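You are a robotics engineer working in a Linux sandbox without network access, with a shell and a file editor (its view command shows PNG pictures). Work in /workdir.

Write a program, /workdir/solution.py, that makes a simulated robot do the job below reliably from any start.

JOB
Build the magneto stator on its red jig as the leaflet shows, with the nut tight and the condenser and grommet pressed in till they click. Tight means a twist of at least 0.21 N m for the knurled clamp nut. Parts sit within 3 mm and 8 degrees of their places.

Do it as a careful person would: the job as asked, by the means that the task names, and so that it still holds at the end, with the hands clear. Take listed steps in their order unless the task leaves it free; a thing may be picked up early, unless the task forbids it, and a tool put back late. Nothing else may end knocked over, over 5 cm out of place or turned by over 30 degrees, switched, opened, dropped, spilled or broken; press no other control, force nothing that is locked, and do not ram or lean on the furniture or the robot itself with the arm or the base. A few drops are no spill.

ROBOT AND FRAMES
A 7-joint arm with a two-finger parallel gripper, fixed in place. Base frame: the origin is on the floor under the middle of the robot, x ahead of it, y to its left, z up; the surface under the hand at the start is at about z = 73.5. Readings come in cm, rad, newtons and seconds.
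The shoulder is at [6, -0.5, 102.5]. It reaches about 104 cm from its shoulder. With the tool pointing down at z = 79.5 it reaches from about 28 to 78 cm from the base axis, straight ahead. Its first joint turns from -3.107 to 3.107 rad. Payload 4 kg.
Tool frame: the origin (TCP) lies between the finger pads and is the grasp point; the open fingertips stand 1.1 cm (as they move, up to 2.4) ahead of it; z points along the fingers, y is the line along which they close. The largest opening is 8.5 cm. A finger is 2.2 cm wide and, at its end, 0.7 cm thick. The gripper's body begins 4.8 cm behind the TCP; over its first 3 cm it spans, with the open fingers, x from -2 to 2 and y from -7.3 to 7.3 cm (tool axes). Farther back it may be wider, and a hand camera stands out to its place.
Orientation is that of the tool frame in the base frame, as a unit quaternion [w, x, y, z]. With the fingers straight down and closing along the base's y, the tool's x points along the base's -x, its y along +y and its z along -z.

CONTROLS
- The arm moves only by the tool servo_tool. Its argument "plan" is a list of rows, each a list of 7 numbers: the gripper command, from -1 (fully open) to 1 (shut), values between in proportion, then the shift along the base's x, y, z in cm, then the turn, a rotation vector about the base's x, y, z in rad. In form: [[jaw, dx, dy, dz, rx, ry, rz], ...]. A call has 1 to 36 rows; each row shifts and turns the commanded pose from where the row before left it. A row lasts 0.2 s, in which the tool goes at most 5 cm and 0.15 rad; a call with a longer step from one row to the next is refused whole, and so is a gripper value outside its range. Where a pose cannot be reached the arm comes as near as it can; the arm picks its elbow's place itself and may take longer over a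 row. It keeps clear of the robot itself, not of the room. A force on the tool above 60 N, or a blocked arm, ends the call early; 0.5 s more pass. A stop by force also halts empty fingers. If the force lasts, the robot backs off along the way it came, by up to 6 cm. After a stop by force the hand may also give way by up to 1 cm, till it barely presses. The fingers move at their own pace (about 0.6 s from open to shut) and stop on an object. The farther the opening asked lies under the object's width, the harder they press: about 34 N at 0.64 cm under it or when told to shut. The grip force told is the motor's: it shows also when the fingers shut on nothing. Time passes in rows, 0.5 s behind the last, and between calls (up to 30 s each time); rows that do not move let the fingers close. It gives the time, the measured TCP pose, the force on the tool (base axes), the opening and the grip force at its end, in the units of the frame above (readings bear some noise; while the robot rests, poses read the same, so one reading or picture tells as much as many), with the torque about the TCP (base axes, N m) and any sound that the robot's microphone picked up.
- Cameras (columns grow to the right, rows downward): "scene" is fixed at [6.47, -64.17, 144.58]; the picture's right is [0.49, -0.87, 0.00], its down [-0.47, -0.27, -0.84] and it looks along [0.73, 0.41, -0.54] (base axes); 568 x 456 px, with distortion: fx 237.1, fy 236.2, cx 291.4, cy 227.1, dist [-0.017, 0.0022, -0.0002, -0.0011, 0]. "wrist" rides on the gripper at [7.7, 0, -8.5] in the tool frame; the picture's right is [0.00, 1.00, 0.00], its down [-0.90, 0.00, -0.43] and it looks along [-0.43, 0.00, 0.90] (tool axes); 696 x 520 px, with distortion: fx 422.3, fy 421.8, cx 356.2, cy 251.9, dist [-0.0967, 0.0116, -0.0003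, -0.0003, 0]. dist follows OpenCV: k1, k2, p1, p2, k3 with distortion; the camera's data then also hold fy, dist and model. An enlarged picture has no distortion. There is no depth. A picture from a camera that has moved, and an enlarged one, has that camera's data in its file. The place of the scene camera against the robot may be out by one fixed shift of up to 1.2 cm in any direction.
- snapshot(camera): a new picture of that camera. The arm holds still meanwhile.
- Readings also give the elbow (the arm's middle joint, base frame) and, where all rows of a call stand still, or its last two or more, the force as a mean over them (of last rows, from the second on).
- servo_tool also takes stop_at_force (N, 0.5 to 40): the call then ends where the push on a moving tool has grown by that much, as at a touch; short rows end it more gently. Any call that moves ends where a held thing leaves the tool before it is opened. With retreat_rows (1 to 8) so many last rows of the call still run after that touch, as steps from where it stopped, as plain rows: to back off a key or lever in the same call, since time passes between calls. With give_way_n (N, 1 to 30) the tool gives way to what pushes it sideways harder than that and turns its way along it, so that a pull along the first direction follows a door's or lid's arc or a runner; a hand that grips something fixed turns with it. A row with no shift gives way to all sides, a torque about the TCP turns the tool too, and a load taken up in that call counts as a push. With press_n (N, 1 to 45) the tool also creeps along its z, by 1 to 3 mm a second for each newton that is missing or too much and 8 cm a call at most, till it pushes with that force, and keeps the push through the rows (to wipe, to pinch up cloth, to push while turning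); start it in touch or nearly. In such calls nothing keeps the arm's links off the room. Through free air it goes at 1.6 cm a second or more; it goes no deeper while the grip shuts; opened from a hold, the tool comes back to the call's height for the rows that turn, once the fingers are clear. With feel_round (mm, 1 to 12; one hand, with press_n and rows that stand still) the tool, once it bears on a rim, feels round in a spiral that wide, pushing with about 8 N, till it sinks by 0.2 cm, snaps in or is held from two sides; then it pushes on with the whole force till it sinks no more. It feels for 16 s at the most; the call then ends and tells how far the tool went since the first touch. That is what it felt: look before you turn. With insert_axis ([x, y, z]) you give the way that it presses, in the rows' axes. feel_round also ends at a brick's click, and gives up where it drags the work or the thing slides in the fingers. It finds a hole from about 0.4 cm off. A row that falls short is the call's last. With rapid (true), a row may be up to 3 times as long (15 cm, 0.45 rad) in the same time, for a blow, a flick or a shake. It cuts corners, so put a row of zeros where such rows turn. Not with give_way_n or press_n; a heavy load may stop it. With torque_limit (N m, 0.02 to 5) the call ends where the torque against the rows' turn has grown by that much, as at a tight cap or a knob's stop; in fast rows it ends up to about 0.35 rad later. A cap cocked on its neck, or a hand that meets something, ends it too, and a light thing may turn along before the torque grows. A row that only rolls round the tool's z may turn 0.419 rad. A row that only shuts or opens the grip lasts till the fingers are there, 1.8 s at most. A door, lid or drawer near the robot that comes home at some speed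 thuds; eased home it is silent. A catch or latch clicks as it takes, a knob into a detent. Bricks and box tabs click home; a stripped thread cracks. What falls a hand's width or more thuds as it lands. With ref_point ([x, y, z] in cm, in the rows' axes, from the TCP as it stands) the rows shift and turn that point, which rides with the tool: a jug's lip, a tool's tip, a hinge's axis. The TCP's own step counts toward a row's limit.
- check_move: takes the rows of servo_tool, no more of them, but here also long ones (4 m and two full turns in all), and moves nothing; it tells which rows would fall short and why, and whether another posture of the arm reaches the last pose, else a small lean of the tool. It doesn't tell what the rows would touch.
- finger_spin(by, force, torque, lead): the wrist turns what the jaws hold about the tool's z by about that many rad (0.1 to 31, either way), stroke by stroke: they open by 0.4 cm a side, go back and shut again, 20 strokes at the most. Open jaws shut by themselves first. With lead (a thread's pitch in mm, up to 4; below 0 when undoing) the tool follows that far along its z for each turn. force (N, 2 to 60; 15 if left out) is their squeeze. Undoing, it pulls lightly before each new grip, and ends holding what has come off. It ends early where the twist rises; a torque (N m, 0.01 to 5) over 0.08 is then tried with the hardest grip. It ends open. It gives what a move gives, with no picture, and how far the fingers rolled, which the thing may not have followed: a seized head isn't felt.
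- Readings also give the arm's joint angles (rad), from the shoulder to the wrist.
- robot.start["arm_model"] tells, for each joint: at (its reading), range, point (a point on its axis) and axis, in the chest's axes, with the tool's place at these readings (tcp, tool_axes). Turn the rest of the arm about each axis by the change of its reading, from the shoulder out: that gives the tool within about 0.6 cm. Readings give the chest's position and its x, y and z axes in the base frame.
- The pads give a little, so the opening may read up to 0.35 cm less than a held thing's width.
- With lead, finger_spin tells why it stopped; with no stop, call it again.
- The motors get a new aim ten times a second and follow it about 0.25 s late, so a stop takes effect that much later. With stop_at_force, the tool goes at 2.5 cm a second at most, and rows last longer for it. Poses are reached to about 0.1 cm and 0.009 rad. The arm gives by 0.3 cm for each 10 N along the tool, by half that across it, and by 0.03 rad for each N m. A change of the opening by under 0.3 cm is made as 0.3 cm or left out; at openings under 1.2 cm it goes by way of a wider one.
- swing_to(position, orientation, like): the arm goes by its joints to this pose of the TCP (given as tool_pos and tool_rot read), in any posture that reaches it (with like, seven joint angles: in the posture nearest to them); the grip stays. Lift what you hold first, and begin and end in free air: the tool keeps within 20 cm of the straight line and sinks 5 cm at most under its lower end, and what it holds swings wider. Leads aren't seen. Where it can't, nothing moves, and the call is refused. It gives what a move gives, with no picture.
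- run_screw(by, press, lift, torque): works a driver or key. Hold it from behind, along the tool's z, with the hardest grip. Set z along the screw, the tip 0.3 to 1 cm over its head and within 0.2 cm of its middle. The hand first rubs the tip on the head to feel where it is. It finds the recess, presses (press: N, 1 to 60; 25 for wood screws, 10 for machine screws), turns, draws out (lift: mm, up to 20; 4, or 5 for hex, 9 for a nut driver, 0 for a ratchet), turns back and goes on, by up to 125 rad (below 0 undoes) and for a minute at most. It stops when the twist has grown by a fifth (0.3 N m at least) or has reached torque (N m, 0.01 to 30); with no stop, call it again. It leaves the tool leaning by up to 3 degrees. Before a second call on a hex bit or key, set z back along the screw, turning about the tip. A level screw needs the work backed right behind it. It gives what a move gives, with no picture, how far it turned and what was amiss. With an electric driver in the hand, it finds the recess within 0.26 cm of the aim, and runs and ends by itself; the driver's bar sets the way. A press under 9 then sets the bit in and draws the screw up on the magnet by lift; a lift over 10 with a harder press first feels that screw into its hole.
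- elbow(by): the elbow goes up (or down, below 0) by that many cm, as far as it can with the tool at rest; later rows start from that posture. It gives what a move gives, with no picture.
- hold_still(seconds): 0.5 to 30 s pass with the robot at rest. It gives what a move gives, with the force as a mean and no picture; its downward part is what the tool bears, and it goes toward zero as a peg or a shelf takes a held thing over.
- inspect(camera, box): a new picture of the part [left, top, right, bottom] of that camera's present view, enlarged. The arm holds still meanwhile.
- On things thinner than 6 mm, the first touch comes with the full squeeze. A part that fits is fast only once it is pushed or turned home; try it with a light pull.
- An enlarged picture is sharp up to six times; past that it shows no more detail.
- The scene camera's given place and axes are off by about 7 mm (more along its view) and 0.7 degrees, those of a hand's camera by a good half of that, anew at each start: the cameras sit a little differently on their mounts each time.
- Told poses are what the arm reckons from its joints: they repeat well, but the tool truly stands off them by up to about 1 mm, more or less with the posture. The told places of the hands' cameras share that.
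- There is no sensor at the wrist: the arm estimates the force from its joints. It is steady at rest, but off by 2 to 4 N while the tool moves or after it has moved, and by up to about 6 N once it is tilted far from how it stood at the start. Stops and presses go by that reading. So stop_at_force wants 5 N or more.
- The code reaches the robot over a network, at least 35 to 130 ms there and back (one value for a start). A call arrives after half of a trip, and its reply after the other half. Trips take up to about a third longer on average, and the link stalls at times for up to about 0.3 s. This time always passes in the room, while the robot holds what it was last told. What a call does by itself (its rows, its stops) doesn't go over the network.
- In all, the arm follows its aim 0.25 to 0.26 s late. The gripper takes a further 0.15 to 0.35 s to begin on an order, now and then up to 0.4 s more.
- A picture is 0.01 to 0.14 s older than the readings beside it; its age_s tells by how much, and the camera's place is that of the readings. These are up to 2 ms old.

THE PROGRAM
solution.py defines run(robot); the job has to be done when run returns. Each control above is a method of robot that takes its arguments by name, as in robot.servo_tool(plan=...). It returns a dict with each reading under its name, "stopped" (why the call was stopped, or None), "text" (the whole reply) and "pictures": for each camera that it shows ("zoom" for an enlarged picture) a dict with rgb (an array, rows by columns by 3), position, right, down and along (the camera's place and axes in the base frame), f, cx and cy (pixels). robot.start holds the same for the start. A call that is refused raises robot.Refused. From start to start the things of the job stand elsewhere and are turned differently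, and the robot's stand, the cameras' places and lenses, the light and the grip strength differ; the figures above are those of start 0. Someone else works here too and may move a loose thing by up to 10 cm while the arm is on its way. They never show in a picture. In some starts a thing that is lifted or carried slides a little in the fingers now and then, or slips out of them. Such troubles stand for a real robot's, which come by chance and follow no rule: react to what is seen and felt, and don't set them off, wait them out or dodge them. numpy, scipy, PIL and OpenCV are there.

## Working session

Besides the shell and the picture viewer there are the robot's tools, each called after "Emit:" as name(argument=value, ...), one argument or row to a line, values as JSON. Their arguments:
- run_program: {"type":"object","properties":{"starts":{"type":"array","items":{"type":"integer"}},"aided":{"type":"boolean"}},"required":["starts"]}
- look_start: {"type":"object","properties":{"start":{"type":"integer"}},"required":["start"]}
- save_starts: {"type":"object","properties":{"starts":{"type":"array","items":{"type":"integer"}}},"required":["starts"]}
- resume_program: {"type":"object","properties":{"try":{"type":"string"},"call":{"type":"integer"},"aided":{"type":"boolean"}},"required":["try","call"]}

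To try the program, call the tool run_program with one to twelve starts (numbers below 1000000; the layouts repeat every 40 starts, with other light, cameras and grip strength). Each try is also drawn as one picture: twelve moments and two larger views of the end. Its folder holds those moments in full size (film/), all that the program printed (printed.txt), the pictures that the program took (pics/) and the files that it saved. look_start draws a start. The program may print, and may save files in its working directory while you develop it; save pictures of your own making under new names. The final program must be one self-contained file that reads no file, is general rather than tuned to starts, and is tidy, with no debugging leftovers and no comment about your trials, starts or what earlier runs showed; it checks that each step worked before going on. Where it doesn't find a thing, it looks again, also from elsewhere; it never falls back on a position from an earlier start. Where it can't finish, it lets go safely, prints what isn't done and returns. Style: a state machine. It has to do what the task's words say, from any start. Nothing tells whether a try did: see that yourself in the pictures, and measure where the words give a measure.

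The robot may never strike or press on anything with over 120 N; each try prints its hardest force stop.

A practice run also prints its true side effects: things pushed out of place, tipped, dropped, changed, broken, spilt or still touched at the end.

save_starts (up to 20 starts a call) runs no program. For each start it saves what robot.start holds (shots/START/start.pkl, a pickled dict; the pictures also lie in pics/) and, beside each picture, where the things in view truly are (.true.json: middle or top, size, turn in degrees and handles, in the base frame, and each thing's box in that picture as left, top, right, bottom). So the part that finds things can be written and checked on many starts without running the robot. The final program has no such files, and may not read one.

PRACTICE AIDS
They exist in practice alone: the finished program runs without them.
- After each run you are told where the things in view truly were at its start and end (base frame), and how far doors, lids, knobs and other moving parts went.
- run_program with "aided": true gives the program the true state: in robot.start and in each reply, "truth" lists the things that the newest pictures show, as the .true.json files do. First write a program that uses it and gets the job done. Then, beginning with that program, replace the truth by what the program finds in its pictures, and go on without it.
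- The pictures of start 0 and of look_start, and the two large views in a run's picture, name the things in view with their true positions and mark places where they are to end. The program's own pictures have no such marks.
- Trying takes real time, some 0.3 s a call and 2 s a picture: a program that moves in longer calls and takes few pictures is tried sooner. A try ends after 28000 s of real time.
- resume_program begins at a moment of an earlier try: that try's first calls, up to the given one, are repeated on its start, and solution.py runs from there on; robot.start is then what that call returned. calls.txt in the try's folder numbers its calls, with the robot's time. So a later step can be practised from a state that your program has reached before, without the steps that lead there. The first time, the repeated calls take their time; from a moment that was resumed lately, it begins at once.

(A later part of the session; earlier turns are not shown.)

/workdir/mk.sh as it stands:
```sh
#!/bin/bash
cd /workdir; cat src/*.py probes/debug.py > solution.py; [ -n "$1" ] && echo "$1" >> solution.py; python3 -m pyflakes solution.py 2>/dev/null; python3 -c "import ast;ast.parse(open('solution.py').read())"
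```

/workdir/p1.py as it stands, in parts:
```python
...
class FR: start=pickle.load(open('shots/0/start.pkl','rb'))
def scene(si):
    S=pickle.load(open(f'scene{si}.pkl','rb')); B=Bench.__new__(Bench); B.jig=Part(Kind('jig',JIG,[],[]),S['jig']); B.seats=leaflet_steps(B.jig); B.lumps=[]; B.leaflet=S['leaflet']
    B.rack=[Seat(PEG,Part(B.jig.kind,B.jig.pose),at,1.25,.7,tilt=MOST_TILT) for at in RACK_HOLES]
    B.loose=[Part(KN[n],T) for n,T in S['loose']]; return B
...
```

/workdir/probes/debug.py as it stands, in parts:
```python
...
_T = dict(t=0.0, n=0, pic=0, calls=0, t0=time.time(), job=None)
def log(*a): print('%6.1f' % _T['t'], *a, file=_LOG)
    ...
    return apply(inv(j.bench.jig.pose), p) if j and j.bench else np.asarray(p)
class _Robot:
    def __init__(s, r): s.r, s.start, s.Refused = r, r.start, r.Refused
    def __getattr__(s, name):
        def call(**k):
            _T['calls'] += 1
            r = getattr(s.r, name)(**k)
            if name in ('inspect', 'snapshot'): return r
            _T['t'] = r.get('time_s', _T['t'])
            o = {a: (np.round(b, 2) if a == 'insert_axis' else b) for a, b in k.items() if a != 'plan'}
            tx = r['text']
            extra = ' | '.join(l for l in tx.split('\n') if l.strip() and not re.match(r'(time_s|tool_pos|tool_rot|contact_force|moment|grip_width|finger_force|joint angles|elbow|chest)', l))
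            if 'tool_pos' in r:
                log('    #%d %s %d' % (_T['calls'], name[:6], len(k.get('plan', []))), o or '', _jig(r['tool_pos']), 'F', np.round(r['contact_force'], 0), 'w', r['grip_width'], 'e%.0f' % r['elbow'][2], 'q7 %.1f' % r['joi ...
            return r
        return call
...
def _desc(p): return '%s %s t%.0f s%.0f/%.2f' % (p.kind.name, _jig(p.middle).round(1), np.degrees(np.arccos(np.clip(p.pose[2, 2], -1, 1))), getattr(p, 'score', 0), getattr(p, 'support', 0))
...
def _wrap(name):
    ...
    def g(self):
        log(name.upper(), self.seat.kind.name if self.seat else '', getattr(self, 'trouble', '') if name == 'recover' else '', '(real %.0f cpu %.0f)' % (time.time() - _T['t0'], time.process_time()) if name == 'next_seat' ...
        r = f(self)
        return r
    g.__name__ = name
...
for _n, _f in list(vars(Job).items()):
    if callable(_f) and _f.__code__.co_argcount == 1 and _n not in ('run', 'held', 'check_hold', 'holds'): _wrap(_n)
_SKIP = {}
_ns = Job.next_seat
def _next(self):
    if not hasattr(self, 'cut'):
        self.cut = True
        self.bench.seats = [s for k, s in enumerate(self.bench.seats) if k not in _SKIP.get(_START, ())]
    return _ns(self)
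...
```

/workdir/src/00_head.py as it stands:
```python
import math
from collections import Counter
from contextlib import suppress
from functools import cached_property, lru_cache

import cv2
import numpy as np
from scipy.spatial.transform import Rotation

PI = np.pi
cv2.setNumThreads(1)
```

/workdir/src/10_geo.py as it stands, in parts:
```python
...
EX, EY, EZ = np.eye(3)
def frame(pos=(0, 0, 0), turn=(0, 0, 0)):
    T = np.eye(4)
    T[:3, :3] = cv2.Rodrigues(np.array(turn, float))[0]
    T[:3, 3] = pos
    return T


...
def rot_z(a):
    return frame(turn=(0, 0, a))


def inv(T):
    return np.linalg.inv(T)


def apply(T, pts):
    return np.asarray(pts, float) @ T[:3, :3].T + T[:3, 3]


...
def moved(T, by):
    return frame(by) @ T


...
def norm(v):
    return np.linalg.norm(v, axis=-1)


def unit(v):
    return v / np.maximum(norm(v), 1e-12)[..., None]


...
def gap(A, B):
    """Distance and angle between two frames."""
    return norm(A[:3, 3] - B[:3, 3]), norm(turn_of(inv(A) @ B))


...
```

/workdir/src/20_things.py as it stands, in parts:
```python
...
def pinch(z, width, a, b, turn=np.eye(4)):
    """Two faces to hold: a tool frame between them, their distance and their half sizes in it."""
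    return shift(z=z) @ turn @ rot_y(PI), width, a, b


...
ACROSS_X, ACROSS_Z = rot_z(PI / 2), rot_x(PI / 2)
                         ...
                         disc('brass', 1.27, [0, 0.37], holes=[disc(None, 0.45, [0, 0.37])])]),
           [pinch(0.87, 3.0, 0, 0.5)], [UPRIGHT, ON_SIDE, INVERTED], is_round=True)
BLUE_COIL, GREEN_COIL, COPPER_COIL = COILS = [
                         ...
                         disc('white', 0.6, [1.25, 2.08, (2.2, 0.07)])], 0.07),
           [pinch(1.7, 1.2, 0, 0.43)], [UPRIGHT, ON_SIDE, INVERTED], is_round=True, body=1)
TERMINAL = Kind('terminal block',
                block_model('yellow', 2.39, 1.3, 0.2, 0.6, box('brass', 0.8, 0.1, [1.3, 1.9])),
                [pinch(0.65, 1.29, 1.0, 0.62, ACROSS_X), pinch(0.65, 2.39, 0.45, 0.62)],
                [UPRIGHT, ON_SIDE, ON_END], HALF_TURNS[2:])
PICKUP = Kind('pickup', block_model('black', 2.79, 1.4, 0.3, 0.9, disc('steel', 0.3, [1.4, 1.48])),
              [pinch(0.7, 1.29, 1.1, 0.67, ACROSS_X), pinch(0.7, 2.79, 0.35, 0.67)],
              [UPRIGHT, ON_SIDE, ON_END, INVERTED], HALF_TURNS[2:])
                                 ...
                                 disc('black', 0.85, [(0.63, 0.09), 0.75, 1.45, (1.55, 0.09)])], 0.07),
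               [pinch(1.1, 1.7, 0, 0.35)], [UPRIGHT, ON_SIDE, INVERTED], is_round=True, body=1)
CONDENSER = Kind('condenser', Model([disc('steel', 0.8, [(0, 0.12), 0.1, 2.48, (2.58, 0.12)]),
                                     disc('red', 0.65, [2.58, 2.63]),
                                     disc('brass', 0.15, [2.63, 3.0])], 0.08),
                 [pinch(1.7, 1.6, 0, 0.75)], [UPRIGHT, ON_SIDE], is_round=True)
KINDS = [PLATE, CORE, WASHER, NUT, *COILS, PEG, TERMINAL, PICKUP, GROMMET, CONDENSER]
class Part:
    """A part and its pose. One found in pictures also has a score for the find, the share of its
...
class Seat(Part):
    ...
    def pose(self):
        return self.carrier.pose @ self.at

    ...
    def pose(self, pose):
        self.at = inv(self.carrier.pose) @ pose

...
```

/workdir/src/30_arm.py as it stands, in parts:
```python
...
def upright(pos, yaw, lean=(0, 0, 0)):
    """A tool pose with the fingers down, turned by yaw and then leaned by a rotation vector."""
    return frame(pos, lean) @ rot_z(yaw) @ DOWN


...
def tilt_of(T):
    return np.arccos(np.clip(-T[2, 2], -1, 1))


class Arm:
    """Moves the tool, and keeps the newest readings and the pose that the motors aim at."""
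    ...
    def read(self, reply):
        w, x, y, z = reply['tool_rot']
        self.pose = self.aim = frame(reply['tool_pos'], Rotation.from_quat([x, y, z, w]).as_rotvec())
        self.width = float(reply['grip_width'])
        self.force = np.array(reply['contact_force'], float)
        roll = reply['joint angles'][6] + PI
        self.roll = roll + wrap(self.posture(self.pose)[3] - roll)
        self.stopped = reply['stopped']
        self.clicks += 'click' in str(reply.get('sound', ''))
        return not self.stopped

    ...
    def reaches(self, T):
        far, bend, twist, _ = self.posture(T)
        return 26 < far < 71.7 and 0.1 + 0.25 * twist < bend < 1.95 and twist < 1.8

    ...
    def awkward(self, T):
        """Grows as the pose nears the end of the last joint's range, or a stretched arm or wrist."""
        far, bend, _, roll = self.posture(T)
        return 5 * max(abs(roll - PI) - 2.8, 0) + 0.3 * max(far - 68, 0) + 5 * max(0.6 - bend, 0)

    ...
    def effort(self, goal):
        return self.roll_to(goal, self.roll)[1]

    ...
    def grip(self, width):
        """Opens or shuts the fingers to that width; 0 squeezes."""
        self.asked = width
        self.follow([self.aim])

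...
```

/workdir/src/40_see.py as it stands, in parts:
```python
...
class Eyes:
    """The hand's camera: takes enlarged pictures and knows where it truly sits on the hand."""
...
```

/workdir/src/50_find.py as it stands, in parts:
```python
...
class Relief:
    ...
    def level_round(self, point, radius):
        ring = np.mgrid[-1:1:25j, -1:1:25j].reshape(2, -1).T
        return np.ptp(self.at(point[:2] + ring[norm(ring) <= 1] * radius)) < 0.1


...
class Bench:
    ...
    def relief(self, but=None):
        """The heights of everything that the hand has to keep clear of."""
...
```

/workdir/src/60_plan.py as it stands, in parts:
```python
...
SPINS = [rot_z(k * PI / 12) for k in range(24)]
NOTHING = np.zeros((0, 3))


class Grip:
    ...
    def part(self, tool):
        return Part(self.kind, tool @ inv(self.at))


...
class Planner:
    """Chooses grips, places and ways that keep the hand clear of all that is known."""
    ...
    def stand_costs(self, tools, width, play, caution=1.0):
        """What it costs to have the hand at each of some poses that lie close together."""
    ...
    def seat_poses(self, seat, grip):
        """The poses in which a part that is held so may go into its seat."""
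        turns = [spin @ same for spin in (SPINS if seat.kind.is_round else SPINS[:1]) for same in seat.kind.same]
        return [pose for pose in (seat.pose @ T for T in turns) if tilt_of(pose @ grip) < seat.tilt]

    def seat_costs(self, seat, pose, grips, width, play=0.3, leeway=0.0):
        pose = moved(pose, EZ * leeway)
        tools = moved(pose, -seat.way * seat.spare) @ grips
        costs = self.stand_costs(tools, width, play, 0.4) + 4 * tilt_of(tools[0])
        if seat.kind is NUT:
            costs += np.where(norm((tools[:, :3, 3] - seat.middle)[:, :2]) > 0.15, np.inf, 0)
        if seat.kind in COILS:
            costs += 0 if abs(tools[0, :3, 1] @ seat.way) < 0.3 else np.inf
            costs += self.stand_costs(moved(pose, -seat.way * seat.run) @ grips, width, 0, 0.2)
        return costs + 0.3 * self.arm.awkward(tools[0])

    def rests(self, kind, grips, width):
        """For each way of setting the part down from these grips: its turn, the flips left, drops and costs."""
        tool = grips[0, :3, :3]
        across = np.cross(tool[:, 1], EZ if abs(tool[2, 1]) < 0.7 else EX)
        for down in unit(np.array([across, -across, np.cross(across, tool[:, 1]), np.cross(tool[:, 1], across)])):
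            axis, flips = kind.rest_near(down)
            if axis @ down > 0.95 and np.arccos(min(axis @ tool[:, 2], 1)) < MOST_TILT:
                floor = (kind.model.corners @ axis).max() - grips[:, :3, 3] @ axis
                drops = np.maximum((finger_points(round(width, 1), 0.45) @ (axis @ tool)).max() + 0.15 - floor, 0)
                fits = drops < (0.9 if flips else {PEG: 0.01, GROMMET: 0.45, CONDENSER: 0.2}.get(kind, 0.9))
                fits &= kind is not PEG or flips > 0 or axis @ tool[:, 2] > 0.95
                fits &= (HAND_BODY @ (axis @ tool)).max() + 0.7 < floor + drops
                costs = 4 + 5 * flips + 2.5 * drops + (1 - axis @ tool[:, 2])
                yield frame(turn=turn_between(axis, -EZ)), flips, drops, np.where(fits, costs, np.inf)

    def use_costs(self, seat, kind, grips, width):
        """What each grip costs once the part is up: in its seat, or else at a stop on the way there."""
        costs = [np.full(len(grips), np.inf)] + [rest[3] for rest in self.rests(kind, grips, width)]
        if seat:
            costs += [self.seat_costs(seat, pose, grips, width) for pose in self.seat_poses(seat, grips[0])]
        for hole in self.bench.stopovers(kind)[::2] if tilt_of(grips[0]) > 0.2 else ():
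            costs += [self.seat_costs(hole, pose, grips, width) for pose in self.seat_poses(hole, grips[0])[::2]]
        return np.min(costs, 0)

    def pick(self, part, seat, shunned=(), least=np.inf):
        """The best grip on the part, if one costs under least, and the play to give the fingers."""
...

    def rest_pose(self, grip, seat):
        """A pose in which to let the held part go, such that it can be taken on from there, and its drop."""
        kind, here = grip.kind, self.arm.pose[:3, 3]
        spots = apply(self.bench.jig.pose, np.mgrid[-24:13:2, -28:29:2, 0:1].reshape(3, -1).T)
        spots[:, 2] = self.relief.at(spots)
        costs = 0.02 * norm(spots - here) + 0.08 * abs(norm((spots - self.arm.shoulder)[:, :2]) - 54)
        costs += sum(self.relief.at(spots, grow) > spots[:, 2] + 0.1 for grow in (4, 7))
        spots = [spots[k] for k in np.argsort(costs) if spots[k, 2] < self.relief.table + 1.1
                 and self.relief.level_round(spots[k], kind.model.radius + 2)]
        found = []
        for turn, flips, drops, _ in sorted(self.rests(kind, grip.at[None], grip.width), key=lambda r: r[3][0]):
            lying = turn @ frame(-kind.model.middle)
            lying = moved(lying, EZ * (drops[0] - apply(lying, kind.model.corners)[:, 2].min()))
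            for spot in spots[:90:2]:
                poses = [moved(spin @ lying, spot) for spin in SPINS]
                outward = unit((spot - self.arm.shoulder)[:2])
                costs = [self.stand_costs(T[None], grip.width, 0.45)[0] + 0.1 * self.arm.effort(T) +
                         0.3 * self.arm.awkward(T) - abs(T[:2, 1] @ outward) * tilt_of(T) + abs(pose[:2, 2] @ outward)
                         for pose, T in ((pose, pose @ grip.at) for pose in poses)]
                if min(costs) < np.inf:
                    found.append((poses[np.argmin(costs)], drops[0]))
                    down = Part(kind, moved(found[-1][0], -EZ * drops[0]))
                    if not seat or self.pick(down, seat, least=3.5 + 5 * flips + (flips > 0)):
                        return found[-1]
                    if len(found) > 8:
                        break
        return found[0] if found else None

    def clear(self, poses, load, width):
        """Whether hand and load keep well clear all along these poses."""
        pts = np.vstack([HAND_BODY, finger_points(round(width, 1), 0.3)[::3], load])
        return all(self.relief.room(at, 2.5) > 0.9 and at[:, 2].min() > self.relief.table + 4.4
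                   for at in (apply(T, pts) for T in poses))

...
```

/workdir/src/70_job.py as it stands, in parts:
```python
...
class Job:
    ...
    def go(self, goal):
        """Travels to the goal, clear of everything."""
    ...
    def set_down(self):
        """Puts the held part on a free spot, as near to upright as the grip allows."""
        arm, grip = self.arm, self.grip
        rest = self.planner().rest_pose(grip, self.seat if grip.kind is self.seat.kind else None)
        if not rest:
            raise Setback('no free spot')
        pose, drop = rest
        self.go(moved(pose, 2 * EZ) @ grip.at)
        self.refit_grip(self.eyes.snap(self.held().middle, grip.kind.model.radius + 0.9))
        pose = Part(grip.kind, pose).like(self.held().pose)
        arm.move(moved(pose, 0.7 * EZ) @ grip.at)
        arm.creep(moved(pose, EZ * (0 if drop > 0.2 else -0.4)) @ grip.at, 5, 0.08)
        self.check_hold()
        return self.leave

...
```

```bash
cd /workdir && cat > p3.py <<'E'
from p1 import *
si=1; B=scene(si); arm=Arm(FR)
print('jig',B.jig.pose[:3,3],'sh',arm.shoulder)
for s in B.seats[:19]: s.filled=True
B.loose=[p for p in B.loose if p.kind is CONDENSER]; seat=B.seats[19]; p=B.loose[0]
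for n in range(2):
    P=Planner(arm,B,p); g,play=P.pick(p,seat); B.loose.remove(p); P=Planner(arm,B); r=P.rest_pose(g,seat); p=Part(p.kind,moved(r[0],-EZ*r[1])); B.loose.append(p)
    print(p.middle,apply(inv(B.jig.pose),p.middle),p.pose[:3,2],norm((p.middle-arm.shoulder)[:2]))
# reach of tilted tools: r, tilt, direction of lean against outward
for r in (36,42,48,54,60,66):
    print(r,' '.join('%3d:'%d+''.join('.#'[arm.reaches(T) and arm.reaches(moved(T,6*EZ))] for t in (0.5,0.7,0.9,1.05) for T in [upright((r+arm.shoulder[0],0,75),0,t*apply(rot_z(np.radians(d)),-EY))]) for d in range(0,181,30)))
E
python3 p3.py
```

```text
jig [ 45.964 -43.089  77.564] sh [  6.    -0.01 102.49]
[ 53.013 -27.523  75.22 ] [-5.998 16.003 -2.328] [-0.478 -0.878 -0.   ] 54.47232388720815
[ 53.013 -27.523  75.22 ] [-5.998 16.003 -2.328] [-0.478 -0.878  0.   ] 54.47232388720815
36   0:....  30:....  60:####  90:#### 120:#### 150:#### 180:####
42   0:....  30:....  60:####  90:#### 120:#### 150:###. 180:###.
48   0:....  30:....  60:####  90:#### 120:#### 150:##.. 180:##..
54   0:....  30:....  60:####  90:#### 120:###. 150:#... 180:#...
60   0:....  30:....  60:####  90:#### 120:#... 150:.... 180:....
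66   0:#...  30:#...  60:####  90:###. 120:.... 150:.... 180:....
```

```bash
cd /workdir && python3 - <<'E'
import re
s=open('src/60_plan.py').read()
a=s.index('    def rest_pose('); b=s.index('    def clear(')
s=s[:a]+'''    def free_spots(self, radius):
        """Level places with that much room round them, well apart, each with its cost."""
        spots = apply(self.bench.jig.pose, np.mgrid[-24:13:2, -28:29:2, 0:1].reshape(3, -1).T)
        spots[:, 2] = self.relief.at(spots)
        costs = 0.02 * norm(spots - self.arm.pose[:3, 3])
        costs += 0.08 * abs(norm((spots - self.arm.shoulder)[:, :2]) - 54)
        costs += sum(self.relief.at(spots, grow) > spots[:, 2] + 0.1 for grow in (4, 7))
        chosen = []
        for k in np.argsort(costs):
            if (len(chosen) < 16 and spots[k, 2] < self.relief.table + 1.1 and self.relief.level_round(spots[k], radius)
                    and all(norm(spots[k] - spot) > 5 for _, spot in chosen)):
                chosen.append((costs[k], spots[k]))
        return chosen

    def rest_pose(self, grip, seat):
        """A pose in which to let the held part go, such that it can be taken on from there, and its drop."""
        kind, options = grip.kind, []
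        spots = self.free_spots(kind.model.radius + 2)
        for turn, flips, (drop,), (cost,) in self.rests(kind, grip.at[None], grip.width):
            lying = turn @ frame(-kind.model.middle)
            lying = moved(lying, -EZ * apply(lying, kind.model.corners)[:, 2].min())
            for (extra, spot), spin in product(spots, SPINS[::2]):
                pose, outward = moved(spin @ lying, spot), unit((spot - self.arm.shoulder)[:2])
                T = moved(pose, EZ * drop) @ grip.at
                extra += self.stand_costs(T[None], grip.width, 0.45)[0] + abs(pose[:2, 2] @ outward)
                if extra < np.inf:
                    extra += 0.1 * self.arm.effort(T) + 0.3 * self.arm.awkward(T)
                    options.append((min(cost, 30 + drop) + extra, flips, pose, drop))
        tried = []
        for _, flips, pose, drop in sorted(options, key=lambda option: option[0]):
            if len(tried) < 30 and all(gap(pose, T)[0] > 7 or gap(pose, T)[1] > 0.6 for T, _ in tried):
                tried.append((pose, drop))
                if not seat or self.pick(Part(kind, pose), seat, least=DETOUR * (flips + 1) - 0.3):
                    return pose, drop
        return tried[0] if tried else None

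'''+s[b:]
s=s.replace("costs = 4 + 5 * flips + 2.5 * drops + (1 - axis @ tool[:, 2])","costs = DETOUR * (flips + 1) + 2.5 * drops + 2 * (1 - axis @ tool[:, 2])")
s=s.replace("costs += [self.seat_costs(hole, pose, grips, width) for pose in self.seat_poses(hole, grips[0])[::2]]","costs += [self.seat_costs(hole, pose, grips, width) + 3 for pose in self.seat_poses(hole, grips[0])[::2]]")
s=s.replace("NOTHING = np.zeros((0, 3))","NOTHING = np.zeros((0, 3))\nDETOUR = 6")
s=s.replace("costs = self.stand_costs(tools, width, play, 0.4) + 4 * tilt_of(tools[0])","costs = self.stand_costs(tools, width, play, 0.4) + 0.8 * tilt_of(tools[0]) / max(seat.tilt, 0.2)")
s=s.replace("+ 3 for pose in self.seat_poses(hole","+ DETOUR for pose in self.seat_poses(hole")
open('src/60_plan.py','w').write(s)
s=open('src/00_head.py').read()
s=s.replace("from functools import cached_property, lru_cache\n","from functools import cached_property, lru_cache\nfrom itertools import product\n")
open('src/00_head.py','w').write(s)
s=open('src/20_things.py').read()
s=s.replace("[pinch(1.7, 1.6, 0, 0.75)]","[pinch(1.7, 1.6, 0, 0.75), pinch(1.5, 3.0, 0.2, 0.2, ACROSS_Z)]")
s=s.replace("[pinch(1.1, 1.7, 0, 0.35)]","[pinch(1.1, 1.7, 0, 0.35), pinch(0.775, 1.55, 0.3, 0.3, ACROSS_Z)]")
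s=s.replace("[pinch(1.7, 1.2, 0, 0.43)]","[pinch(1.7, 1.2, 0, 0.43), pinch(1.1, 2.2, 0.15, 0.15, ACROSS_Z)]")
s=s.replace("[pinch(0.87, 3.0, 0, 0.5)]","[pinch(0.87, 3.0, 0, 0.5), pinch(0.7, 1.4, 0.85, 0.85, ACROSS_Z)]")
s=s.replace("pinch(0.7, 2.79, 0.35, 0.67)]","pinch(0.7, 2.79, 0.35, 0.67),\n               pinch(0.74, 1.48, 0.3, 0.3, ACROSS_Z)]")
s=s.replace("pinch(0.65, 2.39, 0.45, 0.62)]","pinch(0.65, 2.39, 0.45, 0.62),\n                 pinch(0.95, 1.9, 0.4, 0.2, ACROSS_Z)]")
open('src/20_things.py','w').write(s)
s=open('p1.py').read()
s=s.replace("p=Part(p.kind,moved(r[0],-EZ*r[1]))","p=Part(p.kind,r[0])")
open('p1.py','w').write(s)
s=open('src/70_job.py').read()
s=s.replace("""        pose, drop = rest
        self.go(moved(pose, 2 * EZ) @ grip.at)""","""        pose, drop = rest
        pose = moved(pose, EZ * drop)
        self.go(moved(pose, 2 * EZ) @ grip.at)""")
open('src/70_job.py','w').write(s)
E
(timeout 550 python3 p1.py 1 4 6 10 0 2 3 > v/q1.txt &  timeout 550 python3 p1.py 5 13 12 7 8 9 11 > v/q2.txt; wait); cat v/q1.txt v/q2.txt | cut -c1-250 | sed 's/ p0.55//g; s/  */ /g'
```

```text
1 nut [-15. 5. -4.] t13 | w3.0 2 u0.3 d0.5 rest0 15 drop0.0 (0s) | w3.0 0 u0.0 d0.6 SEAT 0
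1 copper coil [ 18. -21. -3.] t90 | w2.8 30 u-0.0 d0.0 rest0 60 drop0.0 (1s) | w2.8 0 u0.0 d0.4 SEAT 0
1 copper coil [ 18. -26. -3.] t90 | w2.8 30 u-0.0 d0.0 rest0 60 drop0.0 (1s) | w2.8 0 u0.0 d0.4 SEAT 0
1 terminal block [ 9. -20. -2.] t0 | w1.29 0 u-0.0 d0.4 rest0 0 drop0.0 (1s) | w2.39 0 u0.3 d0.4 SEAT 0
1 condenser [ 18. -13. -3.] t90 | w3.0 20 u0.3 d0.1 rest1 9 drop0.0 (2s) | w1.6 60 u-0.6 d0.3 rest0 30 drop0.0 (1s) | w1.6 0 u-0.3 d0.8 SEAT 0
4 terminal block [ 17. -22. -4.] t90 | w2.39 15 u-0.3 d0.0 p0.25 rest1 15 drop0.0 (1s) | w2.39 60 u-0.6 d0.0 rest0 30 drop0.3 (1s) | w2.39 0 u0.3 d0.4 SEAT 0
4 pickup [17. -9. -4.] t90 | w2.79 15 u-0.6 d0.3 rest1 15 drop0.0 (1s) | w2.79 60 u-0.6 d0.0 rest0 30 drop0.3 (1s) | w2.79 0 u-0.3 d0.4 SEAT 0
4 condenser [ 0. -21. -2.] t90 | w1.6 30 u0.3 d0.2 rest0 60 drop0.0 (1s) | w1.6 0 u-0.3 d0.8 SEAT 0
6 blue coil [ 8. -32. -2.] t0 | w2.8 0 u-0.3 d-0.1 p0.25 SEAT 0
6 copper coil [-14. -21. -3.] t90 | w2.8 45 u-0.3 d0.0 rest0 45 drop0.0 (1s) | w2.8 0 u0.0 d0.3 SEAT 0
6 terminal block [ 17. -20. -4.] t90 | w2.39 5 u0.6 d0.4 rest1 5 drop0.0 (0s) | w2.39 60 u-0.6 d0.0 rest0 30 drop0.3 (1s) | w2.39 0 u0.3 d0.4 SEAT 0
6 condenser [ 7. -21. -2.] t90 NOPLAN
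10 blue coil [ 6. -35. -3.] t90 | w2.8 30 u0.3 d-0.3 rest0 60 drop0.1 (0s) | w2.8 0 u0.0 d0.9 SEAT 0
10 copper coil [ 12. -34. -3.] t90 NOPLAN
10 copper coil [ 12. -34. -3.] t90 NOPLAN
10 grommet [ 9. -35. -3.] t180 | w1.7 30 u0.3 d-0.1 p0.25 rest1 60 drop0.5 (1s) | w1.7 60 u-0.6 d0.2 rest0 30 drop0.1 (1s) | w1.7 0 u-0.3 d0.3 SEAT 0
10 condenser [ 17. -17. -3.] t90 NOPLAN
0 green coil [-14. -18. -3.] t90 | w2.8 55 u-0.6 d0.1 rest0 35 drop0.1 (1s) | w2.8 0 u-0.0 d0.5 SEAT 0
0 condenser [14. -9. -2.] t90 | w1.6 0 u-0.0 d0.2 rest1 0 drop0.0 (1s) | w1.6 55 u-0.6 d0.5 rest0 35 drop0.0 (1s) | w1.6 0 u-0.3 d0.8 SEAT 0
2 no green coil
2 copper coil [-15. -21. -3.] t90 | w2.8 30 u0.0 d0.0 rest0 60 drop0.0 (1s) | w2.8 0 u0.0 d0.3 SEAT 0
2 copper coil [ 1. -18. -2.] t0 | w2.8 0 u0.0 d0.3 p0.25 SEAT 0
2 pickup [-15. -10. -4.] t90 | w2.79 0 u0.0 d0.4 rest1 0 drop0.0 (1s) | w2.79 60 u-0.6 d0.0 rest0 30 drop0.3 (1s) | w2.79 0 u-0.3 d0.5 SEAT 0
2 grommet [ -5. -35. -3.] t180 | w1.7 55 u-0.8 d0.1 rest1 35 drop0.5 (1s) | w1.7 50 u-0.3 d0.2 rest0 40 drop0.1 (1s) | w1.7 0 u-0.3 d0.3 SEAT 0
2 condenser [ 13. -21. -2.] t90 | w1.6 5 u0.0 d0.3 rest1 5 drop0.0 (1s) | w1.6 55 u-0.6 d0.5 rest0 35 drop0.0 (1s) | w1.6 0 u-0.3 d0.8 SEAT 0
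3 blue coil [-11. -21. -2.] t0 | w2.8 0 u-0.3 d0.1 p0.25 SEAT 0
3 grommet [ 19. -29. -4.] t180 | w1.7 50 u-0.8 d0.1 rest1 40 drop0.6 (1s) | w1.7 60 u-0.6 d0.2 rest0 30 drop0.1 (1s) | w1.7 0 u-0.3 d0.3 SEAT 0
3 condenser [ 9. -23. -2.] t90 | w1.6 0 u0.0 d0.2 rest1 0 drop0.0 (1s) | w1.6 30 u0.3 d0.2 rest0 60 drop0.0 (1s) | w1.6 0 u-0.3 d0.8 SEAT 0
5 peg [ 23. -31. -3.] t180 | w1.2 60 u-0.9 d0.2 rest1 30 drop0.7 (3s) | w1.2 50 u-0.6 d-0.1 rack 40 | w1.2 0 u-0.6 d0.2 SEAT 0
5 terminal block [ 16. -13. -3.] t37 | w1.29 33 u-0.6 d0.2 rest0 55 drop0.0 (0s) | w2.39 0 u0.3 d0.4 SEAT 0
13 copper coil [ 11. -35. -4.] t90 | w2.8 45 u-0.3 d0.0 rest0 45 drop0.0 (1s) | w2.8 0 u0.0 d0.3 SEAT 0
13 pickup [17. 8. -4.] t90 | w2.79 10 u-0.3 d0.3 rest1 10 drop0.0 (1s) | w2.79 60 u-0.6 d0.0 rest0 30 drop0.3 (1s) | w2.79 0 u-0.3 d0.5 SEAT 0
13 condenser [15. -5. -2.] t90 | w1.6 30 u0.3 d0.2 rest0 60 drop0.0 (1s) | w1.6 0 u-0.3 d0.8 SEAT 0
12 blue coil [ 5. -34. -3.] t90 NOPLAN
12 copper coil [-14. 2. -3.] t90 | w2.8 0 u-0.0 d0.5 rest1 0 drop0.0 (1s) | w2.8 60 u-0.6 d0.1 rest0 30 drop0.0 (1s) | w2.8 0 u0.0 d0.3 SEAT 0
12 pickup [10. 4. -2.] t0 | w2.79 0 u-0.6 d-0.1 p0.25 SEAT 0
12 grommet [ 17. -25. -3.] t0 | w1.7 20 u0.6 d0.5 rest0 20 drop0.0 (1s) | w1.7 0 u-0.3 d0.3 SEAT 0
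12 condenser [11. -3. -2.] t90 | w3.0 0 u0.0 d0.4 rest1 0 drop0.0 (1s) | w1.6 55 u-0.6 d0.3 rest0 35 drop0.0 (1s) | w1.6 0 u-0.3 d0.8 SEAT 0
7 copper coil [-14. -14. -3.] t90 | w2.2 0 u-0.8 d0.4 rest1 0 drop0.0 (1s) | w2.8 45 u-0.3 d0.0 rest0 45 drop0.0 (1s) | w2.8 0 u0.0 d0.3 SEAT 0
7 copper coil [ 10. -16. -2.] t0 | w2.8 0 u0.3 d0.3 p0.25 SEAT 0
7 condenser [ 15. -21. -2.] t90 | w1.6 50 u-0.6 d0.3 rest0 40 drop0.0 (1s) | w1.6 0 u-0.3 d0.8 SEAT 0
8 blue coil [ -7. -34. -3.] t0 | w2.8 0 u-0.6 d0.9 p0.25 SEAT 0
8 copper coil [ -9. -26. -2.] t90 | w1.5 35 u-0.3 d0.5 rest0 55 drop0.0 (1s) | w2.8 0 u0.0 d0.3 SEAT 0
8 peg [-20. 6. -4.] t90 | w1.2 50 u-0.6 d-0.1 rack 40 | w1.2 0 u-0.6 d0.2 SEAT 0
8 condenser [ 14. -22. -2.] t90 | w1.6 33 u0.6 d-0.0 p0.25 rest0 60 drop0.0 (1s) | w1.6 0 u-0.3 d0.8 SEAT 0
9 copper coil [ 2. -33. -3.] t0 | w2.8 20 u-0.6 d0.7 rest0 20 drop0.0 (1s) | w2.8 0 u0.0 d0.3 SEAT 0
9 copper coil [ -9. -21. -2.] t90 | w1.5 45 u-0.0 d0.3 rest0 45 drop0.0 (1s) | w2.8 0 u0.0 d0.3 SEAT 0
9 peg [18. -9. -4.] t90 | w1.2 25 u-0.9 d0.3 rest1 25 drop0.0 (2s) | w1.2 45 u-0.3 d-0.1 rack 45 | w1.2 15 u0.6 d0.1 rack 15 | w1.2 0 u-0.6 d0.2 SEAT 0
9 grommet [ 16. -28. -3.] t4 | w1.7 32 u0.8 d0.3 rest0 35 drop0.0 (1s) | w1.7 0 u-0.3 d0.3 SEAT 0
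9 condenser [ 14. -13. -2.] t90 | w1.6 30 u0.3 d0.2 rest0 60 drop0.0 (1s) | w1.6 0 u-0.3 d0.8 SEAT 0
11 copper coil [-14. 3. -3.] t90 | w1.5 5 u0.0 d1.1 rest1 5 drop0.0 (1s) | w1.5 50 u0.0 d0.3 rest0 40 drop0.0 (1s) | w2.8 0 u0.0 d0.3 SEAT 0
11 copper coil [ -1. -34. -4.] t90 | w2.2 0 u0.0 d0.5 rest1 0 drop0.0 (1s) | w2.8 45 u-0.3 d0.0 rest0 45 drop0.0 (1s) | w2.8 0 u0.0 d0.3 SEAT 0
11 condenser [11. 2. -2.] t90 | w1.6 0 u0.0 d0.2 rest1 0 drop0.0 (1s) | w1.6 30 u0.3 d0.2 rest0 60 drop0.0 (1s) | w1.6 0 u-0.3 d0.8 SEAT 0
```

```bash
cd /workdir && python3 - <<'E'
s=open('probes/debug.py').read()
s=s.replace("if _n not in ('run', 'held', 'check_hold', 'holds')","if _n not in ('run', 'held', 'check_hold', 'holds')").replace("('run', 'held', 'check_hold', 'holds')","('run', 'held', 'check_hold', 'holds', 'withdraw')")
s=s.replace("""            if 'tool_pos' in r:""","""            odd = set(r) - set(s.start) - _KEYS
            if odd: _KEYS.update(odd); log('   KEYS', {a: r[a] for a in odd})
            if 'tool_pos' in r:""")
s=s.replace("class _Robot:","_KEYS = set()\nclass _Robot:")
s=s.replace("""_SKIP = {}
""","""_snap0 = Eyes.snap
def _snap(self, *a, **k):
    v = _snap0(self, *a, **k); _T['pic'] += 1
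    j = _T['job']; _VIEWS.append((_T['pic'], _T['t'], v.pose, v.tool, v.width))
    return v
_VIEWS = []
Eyes.snap = _snap
def _dump():
    j = _T['job']
    if j.bench:
        B = j.bench
        _STATES.append(dict(t=_T['t'], pic=_T['pic'], jig=B.jig.pose, leaflet=B.leaflet, colour=B.colour, mount=j.eyes.mount, loose=[(p.kind.name, p.pose) for p in B.loose], lumps=[(p.kind.name, p.pose) for p in B.lumps],
            seats=[(s.kind.name, s.at, s.filled) for s in B.seats], seat=B.seats.index(j.seat) if j.seat else None, part=j.part and (j.part.kind.name, j.part.pose), grip=j.grip and (j.grip.kind.name, j.grip.at, j.grip.width), tool=j.arm.pose, roll=j.arm.roll))
        pickle.dump(dict(states=_STATES, views=_VIEWS), open('state.pkl', 'wb'))
_STATES = []
_SKIP = {}
""")
s=s.replace("        r = f(self)\n","        _dump(); r = f(self)\n")
s=s.replace("""log(name.upper(), self.seat.kind.name if self.seat else '', getattr(self, 'trouble', '') if name == 'recover' else '',""","""log(name.upper(), self.seat.kind.name if self.seat else '', self.trouble if name in ('recover', 'give_up') else '', 'p%d' % _T['pic'],""")
s=s.replace("""        self.cut = True
""","""        self.cut = True; log('   loose', Counter(p.kind.name for p in self.bench.loose), 'lumps', [_desc(p) for p in self.bench.lumps])
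""")
open('probes/debug.py','w').write(s)
s=open('src/30_arm.py').read()
s=s.replace("""self.clicks += 'click' in str(reply.get('sound', ''))""","""self.clicks += 'click' in reply['text']""")
open('src/30_arm.py','w').write(s)
E
./mk.sh "_SKIP={0:range(2,10),1:range(2,16),2:range(10,20),3:[2,3]+list(range(6,16)),4:range(2,10),5:range(2,10),8:range(2,10)}"
```

```text
(no output)
```

Emit:
run_program(
  starts=[0,1,2,3,4,5],
)

```text
start 0: the program ran to its end; ended at 563 s after 363 calls; force stops 0; side effects: none; picture: runs/013_start0/film.png
truly, at the start (base frame, cm): stator back plate middle [70.0, 25.5, 75.1], turned -90.0 degrees; six pole core middle [55.1, 19.9, 75.5], turned 85.0 degrees; thick clamp washer middle [56.5, 29.5, 75.5], turned -90.0 degrees; green charge coil middle [60.3, -11.6, 75.6], turned -90.0 degrees; white locking peg middle [57.1, -14.6, 75.6], turned -150.0 degrees; copper lighting coil middle [49.4, -14.2, 74.6], turned 106.0 degrees; white locking peg middle [52.9, 11.3, 75.6], turned -145.0 degrees; copper lighting coil middle [52.7, -32.8, 74.9], turned 176.0 degrees; white locking peg middle [60.8, -6.3, 75.6], turned 53.0 degrees; blue battery coil middle [52.0, -18.6, 75.6], turned 33.0 degrees; white locking peg middle [77.6, 0.3, 75.6], turned 168.0 degrees; copper lighting coil middle [78.2, 4.2, 75.6], turned -74.0 degrees; white locking peg middle [73.6, -25.1, 75.6], turned 35.0 degrees; copper lighting coil middle [62.6, -28.2, 75.6], turned 83.0 degrees; white locking peg middle [58.4, -28.8, 75.6], turned -10.0 degrees; black pulse pickup middle [73.2, -11.1, 75.3], turned -65.0 degrees
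truly, at the end (base frame, cm): stator back plate middle [63.0, 2.0, 78.3], turned -93.0 degrees; six pole core middle [63.0, 2.0, 79.9], turned 89.0 degrees; thick clamp washer middle [56.5, 29.5, 75.5], turned -90.0 degrees; green charge coil middle [60.3, -11.6, 75.6], turned -90.0 degrees; white locking peg middle [58.8, -0.4, 79.8], turned -138.0 degrees; copper lighting coil middle [49.4, -14.2, 74.6], turned 106.0 degrees; white locking peg middle [63.2, 6.8, 79.8], turned -156.0 degrees; copper lighting coil middle [52.7, -32.8, 74.9], turned 176.0 degrees; white locking peg middle [67.3, 4.3, 79.8], turned 58.0 degrees; blue battery coil middle [52.0, -18.6, 75.6], turned 33.0 degrees; white locking peg middle [58.9, 4.5, 79.8], turned 180.0 degrees; copper lighting coil middle [78.2, 4.2, 75.6], turned -74.0 degrees; white locking peg middle [63.0, -2.9, 79.8], turned 49.0 degrees; copper lighting coil middle [62.6, -28.2, 75.6], turned 83.0 degrees; white locking peg middle [67.2, -0.6, 79.8], turned 20.0 degrees; black pulse pickup middle [69.2, 1.6, 78.8], turned 87.0 degrees
Stopped: too many tries at pressing it in. Not done: grommet, condenser.
filled 10 sim 563 real 711 cpu 51

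start 1: the program ran to its end; ended at 312 s after 192 calls; force stops 0; side effects: none; picture: runs/013_start1/film.png
truly, at the start (base frame, cm): stator back plate middle [65.0, 30.5, 75.1], turned -90.0 degrees; six pole core middle [45.4, 24.2, 75.3], turned 29.0 degrees; thick clamp washer middle [51.5, 34.5, 75.5], turned -90.0 degrees; green charge coil middle [44.2, -11.2, 74.3], turned -97.0 degrees; white locking peg middle [59.5, -1.4, 75.6], turned 16.0 degrees; copper lighting coil middle [41.3, -6.8, 74.6], turned -36.0 degrees; copper lighting coil middle [47.7, -23.8, 75.6], turned 65.0 degrees; blue battery coil middle [54.1, -18.7, 75.6], turned 167.0 degrees; white locking peg middle [73.8, -16.2, 74.6], turned -109.0 degrees; copper lighting coil middle [57.0, -12.5, 75.6], turned -90.0 degrees; white locking peg middle [50.7, -16.6, 75.6], turned 69.0 degrees; copper lighting coil middle [72.1, -26.6, 74.6], turned 49.0 degrees; white locking peg middle [60.7, -23.5, 75.6], turned -5.0 degrees; black pulse pickup middle [72.7, 16.7, 75.3], turned 50.0 degrees; yellow terminal block middle [58.7, -15.9, 75.4], turned 129.0 degrees; knurled clamp nut middle [47.7, 10.2, 75.2], turned -106.0 degrees
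truly, at the end (base frame, cm): stator back plate middle [58.0, 7.0, 78.3], turned -92.0 degrees; six pole core middle [58.0, 7.0, 79.9], turned -31.0 degrees; thick clamp washer middle [51.5, 34.5, 75.5], turned -90.0 degrees; green charge coil middle [44.2, -11.2, 74.3], turned -97.0 degrees; white locking peg middle [59.5, -1.4, 75.6], turned 16.0 degrees; copper lighting coil middle [41.3, -6.8, 74.6], turned -36.0 degrees; white locking peg middle [43.4, 11.5, 74.6], turned -128.0 degrees; copper lighting coil middle [47.7, -23.8, 75.6], turned 65.0 degrees; white locking peg middle [55.0, 14.7, 75.6], turned -67.0 degrees; blue battery coil middle [54.1, -18.7, 75.6], turned 167.0 degrees; white locking peg middle [73.8, -16.2, 74.6], turned -109.0 degrees; copper lighting coil middle [57.0, -12.5, 75.6], turned -90.0 degrees; copper lighting coil middle [72.1, -26.6, 74.6], turned 49.0 degrees; white locking peg middle [60.7, -23.5, 75.6], turned -5.0 degrees; black pulse pickup middle [64.1, 6.8, 78.8], turned 87.0 degrees; yellow terminal block middle [51.9, 7.1, 79.0], turned 89.0 degrees
Stopped: too many tries at pressing it in. Not done: grommet, condenser.
filled 4 sim 312 real 408 cpu 34

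start 2: the program ran to its end; ended at 39 s after 29 calls; force stops 0; side effects: none; picture: runs/013_start2/film.png
truly, at the start (base frame, cm): stator back plate middle [65.0, 40.5, 75.1], turned -90.0 degrees; six pole core middle [42.3, 39.5, 75.0], turned -101.0 degrees; thick clamp washer middle [51.5, 44.5, 75.5], turned -90.0 degrees; green charge coil middle [43.4, 20.0, 74.3], turned -179.0 degrees; white locking peg middle [43.5, 26.4, 74.6], turned -95.0 degrees; copper lighting coil middle [51.8, 5.7, 75.6], turned 37.0 degrees; white locking peg middle [44.3, 11.1, 74.6], turned -106.0 degrees; copper lighting coil middle [44.5, -5.7, 74.6], turned -179.0 degrees; white locking peg middle [44.5, 8.1, 74.6], turned 67.0 degrees; blue battery coil middle [48.3, -8.7, 75.6], turned -123.0 degrees; white locking peg middle [68.3, 2.3, 75.6], turned 176.0 degrees; copper lighting coil middle [70.0, 21.4, 75.6], turned 6.0 degrees; white locking peg middle [57.0, -12.7, 75.6], turned 126.0 degrees; copper lighting coil middle [46.9, -13.5, 75.6], turned 50.0 degrees; white locking peg middle [51.6, -15.5, 74.6], turned 74.0 degrees; black pulse pickup middle [72.8, 4.6, 75.3], turned 33.0 degrees
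truly, at the end (base frame, cm): stator back plate middle [65.0, 40.5, 75.1], turned -90.0 degrees; six pole core middle [42.3, 39.5, 75.0], turned -101.0 degrees; thick clamp washer middle [51.5, 44.5, 75.5], turned -90.0 degrees; green charge coil middle [43.4, 20.0, 74.3], turned -179.0 degrees; white locking peg middle [43.5, 26.4, 74.6], turned -95.0 degrees; copper lighting coil middle [51.8, 5.7, 75.6], turned 37.0 degrees; copper lighting coil middle [44.5, -5.7, 74.6], turned -179.0 degrees; white locking peg middle [44.5, 8.1, 74.6], turned 67.0 degrees; blue battery coil middle [48.3, -8.7, 75.6], turned -123.0 degrees; copper lighting coil middle [70.0, 21.4, 75.6], turned 6.0 degrees; copper lighting coil middle [46.9, -13.5, 75.6], turned 50.0 degrees; knurled clamp nut middle [66.5, 12.2, 75.2], turned 95.0 degrees; silver condenser middle [71.9, -4.5, 75.3], turned -179.0 degrees; red stator jig middle [58.0, 17.0, 78.6], turned -90.0 degrees; stator parts board middle [60.0, 17.0, 74.8], turned -90.0 degrees
Stopped: too many tries at searching the bench. Not done: back plate, core, washer, nut, blue coil, green coil, copper coil, copper coil, copper coil, copper coil, peg, peg, peg, peg, peg, peg, terminal block, pickup, grommet, condenser.
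filled 0 sim 39 real 29 cpu 2

start 3: the program ran to its end; ended at 478 s after 281 calls; force stops 0; side effects: none; picture: runs/013_start3/film.png
truly, at the start (base frame, cm): stator back plate middle [65.0, 20.5, 75.1], turned -90.0 degrees; six pole core middle [52.8, 11.0, 75.5], turned -90.0 degrees; thick clamp washer middle [51.5, 24.5, 75.5], turned -90.0 degrees; green charge coil middle [55.9, -14.5, 75.6], turned -5.0 degrees; white locking peg middle [49.6, -9.1, 75.6], turned 174.0 degrees; copper lighting coil middle [65.8, 2.2, 75.6], turned 5.0 degrees; white locking peg middle [62.2, -12.1, 75.6], turned 47.0 degrees; copper lighting coil middle [45.5, -35.5, 74.6], turned 71.0 degrees; white locking peg middle [66.4, 6.2, 75.6], turned -49.0 degrees; blue battery coil middle [57.7, -34.5, 75.6], turned 82.0 degrees; white locking peg middle [71.2, -24.3, 75.6], turned 88.0 degrees; copper lighting coil middle [57.7, -25.2, 75.6], turned -173.0 degrees; white locking peg middle [65.2, -28.9, 75.6], turned -11.0 degrees; copper lighting coil middle [63.3, -37.9, 74.9], turned -5.0 degrees; white locking peg middle [50.0, -26.4, 75.6], turned 48.0 degrees; black pulse pickup middle [71.0, -9.9, 75.3], turned -25.0 degrees
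truly, at the end (base frame, cm): stator back plate middle [58.0, -3.0, 78.3], turned -92.0 degrees; six pole core middle [58.1, -3.0, 79.9], turned -91.0 degrees; thick clamp washer middle [51.5, 24.5, 75.5], turned -90.0 degrees; green charge coil middle [58.0, -6.5, 79.4], turned 90.0 degrees; white locking peg middle [49.6, -9.1, 75.6], turned 174.0 degrees; copper lighting coil middle [65.8, 2.2, 75.6], turned 5.0 degrees; white locking peg middle [62.2, -12.1, 75.6], turned 47.0 degrees; copper lighting coil middle [45.5, -35.5, 74.6], turned 71.0 degrees; white locking peg middle [66.4, 6.2, 75.6], turned -49.0 degrees; blue battery coil middle [58.1, 0.4, 79.4], turned 90.0 degrees; white locking peg middle [71.2, -24.3, 75.6], turned 88.0 degrees; copper lighting coil middle [57.7, -25.2, 75.6], turned -173.0 degrees; white locking peg middle [65.2, -28.9, 75.6], turned -11.0 degrees; copper lighting coil middle [63.3, -37.9, 74.9], turned -5.0 degrees; white locking peg middle [50.0, -26.4, 75.6], turned 48.0 degrees; black pulse pickup middle [64.1, -3.2, 78.8], turned -93.0 degrees
solution.py:1372: RuntimeWarning: invalid value encountered in arccos
  if axis @ down > 0.95 and np.arccos(min(axis @ tool[:, 2], 1)) < MOST_TILT:
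Stopped: too many tries at pressing it in. Not done: grommet, condenser.
filled 6 sim 478 real 604 cpu 40

start 4: the program ran to its end; ended at 629 s after 398 calls; force stops 0; side effects: none; picture: runs/013_start4/film.png
truly, at the start (base frame, cm): stator back plate middle [65.0, 35.5, 75.1], turned -90.0 degrees; six pole core middle [45.3, 28.0, 75.3], turned 58.0 degrees; thick clamp washer middle [51.5, 39.5, 75.5], turned -90.0 degrees; green charge coil middle [56.7, -2.7, 75.6], turned -81.0 degrees; white locking peg middle [67.4, 10.9, 75.6], turned 88.0 degrees; copper lighting coil middle [41.3, 3.4, 74.6], turned 170.0 degrees; white locking peg middle [48.2, 10.7, 75.6], turned 48.0 degrees; copper lighting coil middle [65.3, -22.5, 74.6], turned -153.0 degrees; white locking peg middle [46.7, 16.6, 75.6], turned 128.0 degrees; blue battery coil middle [47.1, -8.8, 75.6], turned 71.0 degrees; white locking peg middle [70.2, 13.1, 75.6], turned 99.0 degrees; copper lighting coil middle [57.0, -7.5, 75.6], turned -90.0 degrees; white locking peg middle [50.9, -20.3, 74.6], turned 103.0 degrees; copper lighting coil middle [51.0, -9.9, 75.6], turned -13.0 degrees; white locking peg middle [61.5, -22.1, 74.6], turned 22.0 degrees; black pulse pickup middle [73.0, -7.4, 75.3], turned 159.0 degrees
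truly, at the end (base frame, cm): stator back plate middle [58.0, 12.0, 78.3], turned -93.0 degrees; six pole core middle [58.1, 12.0, 79.9], turned 29.0 degrees; thick clamp washer middle [51.5, 39.5, 75.5], turned -90.0 degrees; green charge coil middle [56.7, -2.7, 75.6], turned -81.0 degrees; white locking peg middle [62.2, 9.5, 79.8], turned 83.0 degrees; copper lighting coil middle [41.3, 3.4, 74.6], turned 170.0 degrees; white locking peg middle [62.3, 14.3, 79.8], turned 50.0 degrees; copper lighting coil middle [65.3, -22.5, 74.6], turned -153.0 degrees; white locking peg middle [53.9, 14.4, 79.8], turned 117.0 degrees; blue battery coil middle [47.1, -8.8, 75.6], turned 71.0 degrees; white locking peg middle [58.1, 16.8, 79.8], turned 112.0 degrees; copper lighting coil middle [57.0, -7.5, 75.6], turned -90.0 degrees; white locking peg middle [53.8, 9.6, 79.8], turned 145.0 degrees; copper lighting coil middle [51.0, -9.9, 75.6], turned -13.0 degrees; white locking peg middle [58.0, 7.1, 79.8], turned 53.0 degrees; black pulse pickup middle [64.2, 11.7, 78.8], turned 87.0 degrees
Stopped: too many tries at pressing it in. Not done: grommet, condenser.
filled 10 sim 629 real 784 cpu 64

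start 5: the program ran to its end; ended at 576 s after 375 calls; force stops 0; side effects: none; picture: runs/013_start5/film.png
truly, at the start (base frame, cm): stator back plate middle [65.0, 20.5, 75.1], turned -90.0 degrees; six pole core middle [44.9, 10.9, 75.3], turned -103.0 degrees; thick clamp washer middle [51.5, 24.5, 75.5], turned -90.0 degrees; green charge coil middle [43.3, -13.4, 74.3], turned -173.0 degrees; white locking peg middle [59.5, 8.9, 75.6], turned -105.0 degrees; copper lighting coil middle [58.8, -21.5, 75.6], turned 65.0 degrees; white locking peg middle [42.8, -8.8, 74.6], turned 88.0 degrees; copper lighting coil middle [58.7, -28.0, 75.6], turned 136.0 degrees; white locking peg middle [67.3, -18.7, 75.6], turned -170.0 degrees; blue battery coil middle [58.6, -37.4, 74.6], turned 78.0 degrees; white locking peg middle [63.0, -24.8, 76.0], turned -90.0 degrees; copper lighting coil middle [73.4, 1.5, 75.6], turned 139.0 degrees; white locking peg middle [73.2, -33.7, 75.6], turned -165.0 degrees; copper lighting coil middle [43.2, -24.4, 74.3], turned 27.0 degrees; white locking peg middle [59.9, -33.5, 75.6], turned 156.0 degrees; black pulse pickup middle [68.6, -5.7, 75.3], turned 12.0 degrees
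truly, at the end (base frame, cm): stator back plate middle [58.1, -3.0, 78.3], turned -92.0 degrees; six pole core middle [58.1, -3.0, 79.9], turned -151.0 degrees; thick clamp washer middle [51.5, 24.5, 75.5], turned -90.0 degrees; green charge coil middle [43.3, -13.4, 74.3], turned -173.0 degrees; white locking peg middle [58.1, 1.8, 79.8], turned -101.0 degrees; copper lighting coil middle [58.8, -21.5, 75.6], turned 65.0 degrees; white locking peg middle [62.3, -0.7, 79.8], turned 96.0 degrees; copper lighting coil middle [58.7, -28.0, 75.6], turned 136.0 degrees; white locking peg middle [53.9, -0.6, 79.8], turned -151.0 degrees; blue battery coil middle [58.6, -37.4, 74.6], turned 78.0 degrees; white locking peg middle [53.8, -5.4, 79.8], turned -72.0 degrees; copper lighting coil middle [73.4, 1.5, 75.6], turned 139.0 degrees; white locking peg middle [62.2, -5.6, 79.8], turned -71.0 degrees; copper lighting coil middle [43.2, -24.4, 74.3], turned 27.0 degrees; white locking peg middle [58.0, -7.9, 79.8], turned -180.0 degrees; black pulse pickup middle [64.1, -3.3, 78.8], turned 89.0 degrees
Stopped: too many tries at pressing it in. Not done: grommet, condenser.
filled 10 sim 576 real 721 cpu 56
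```

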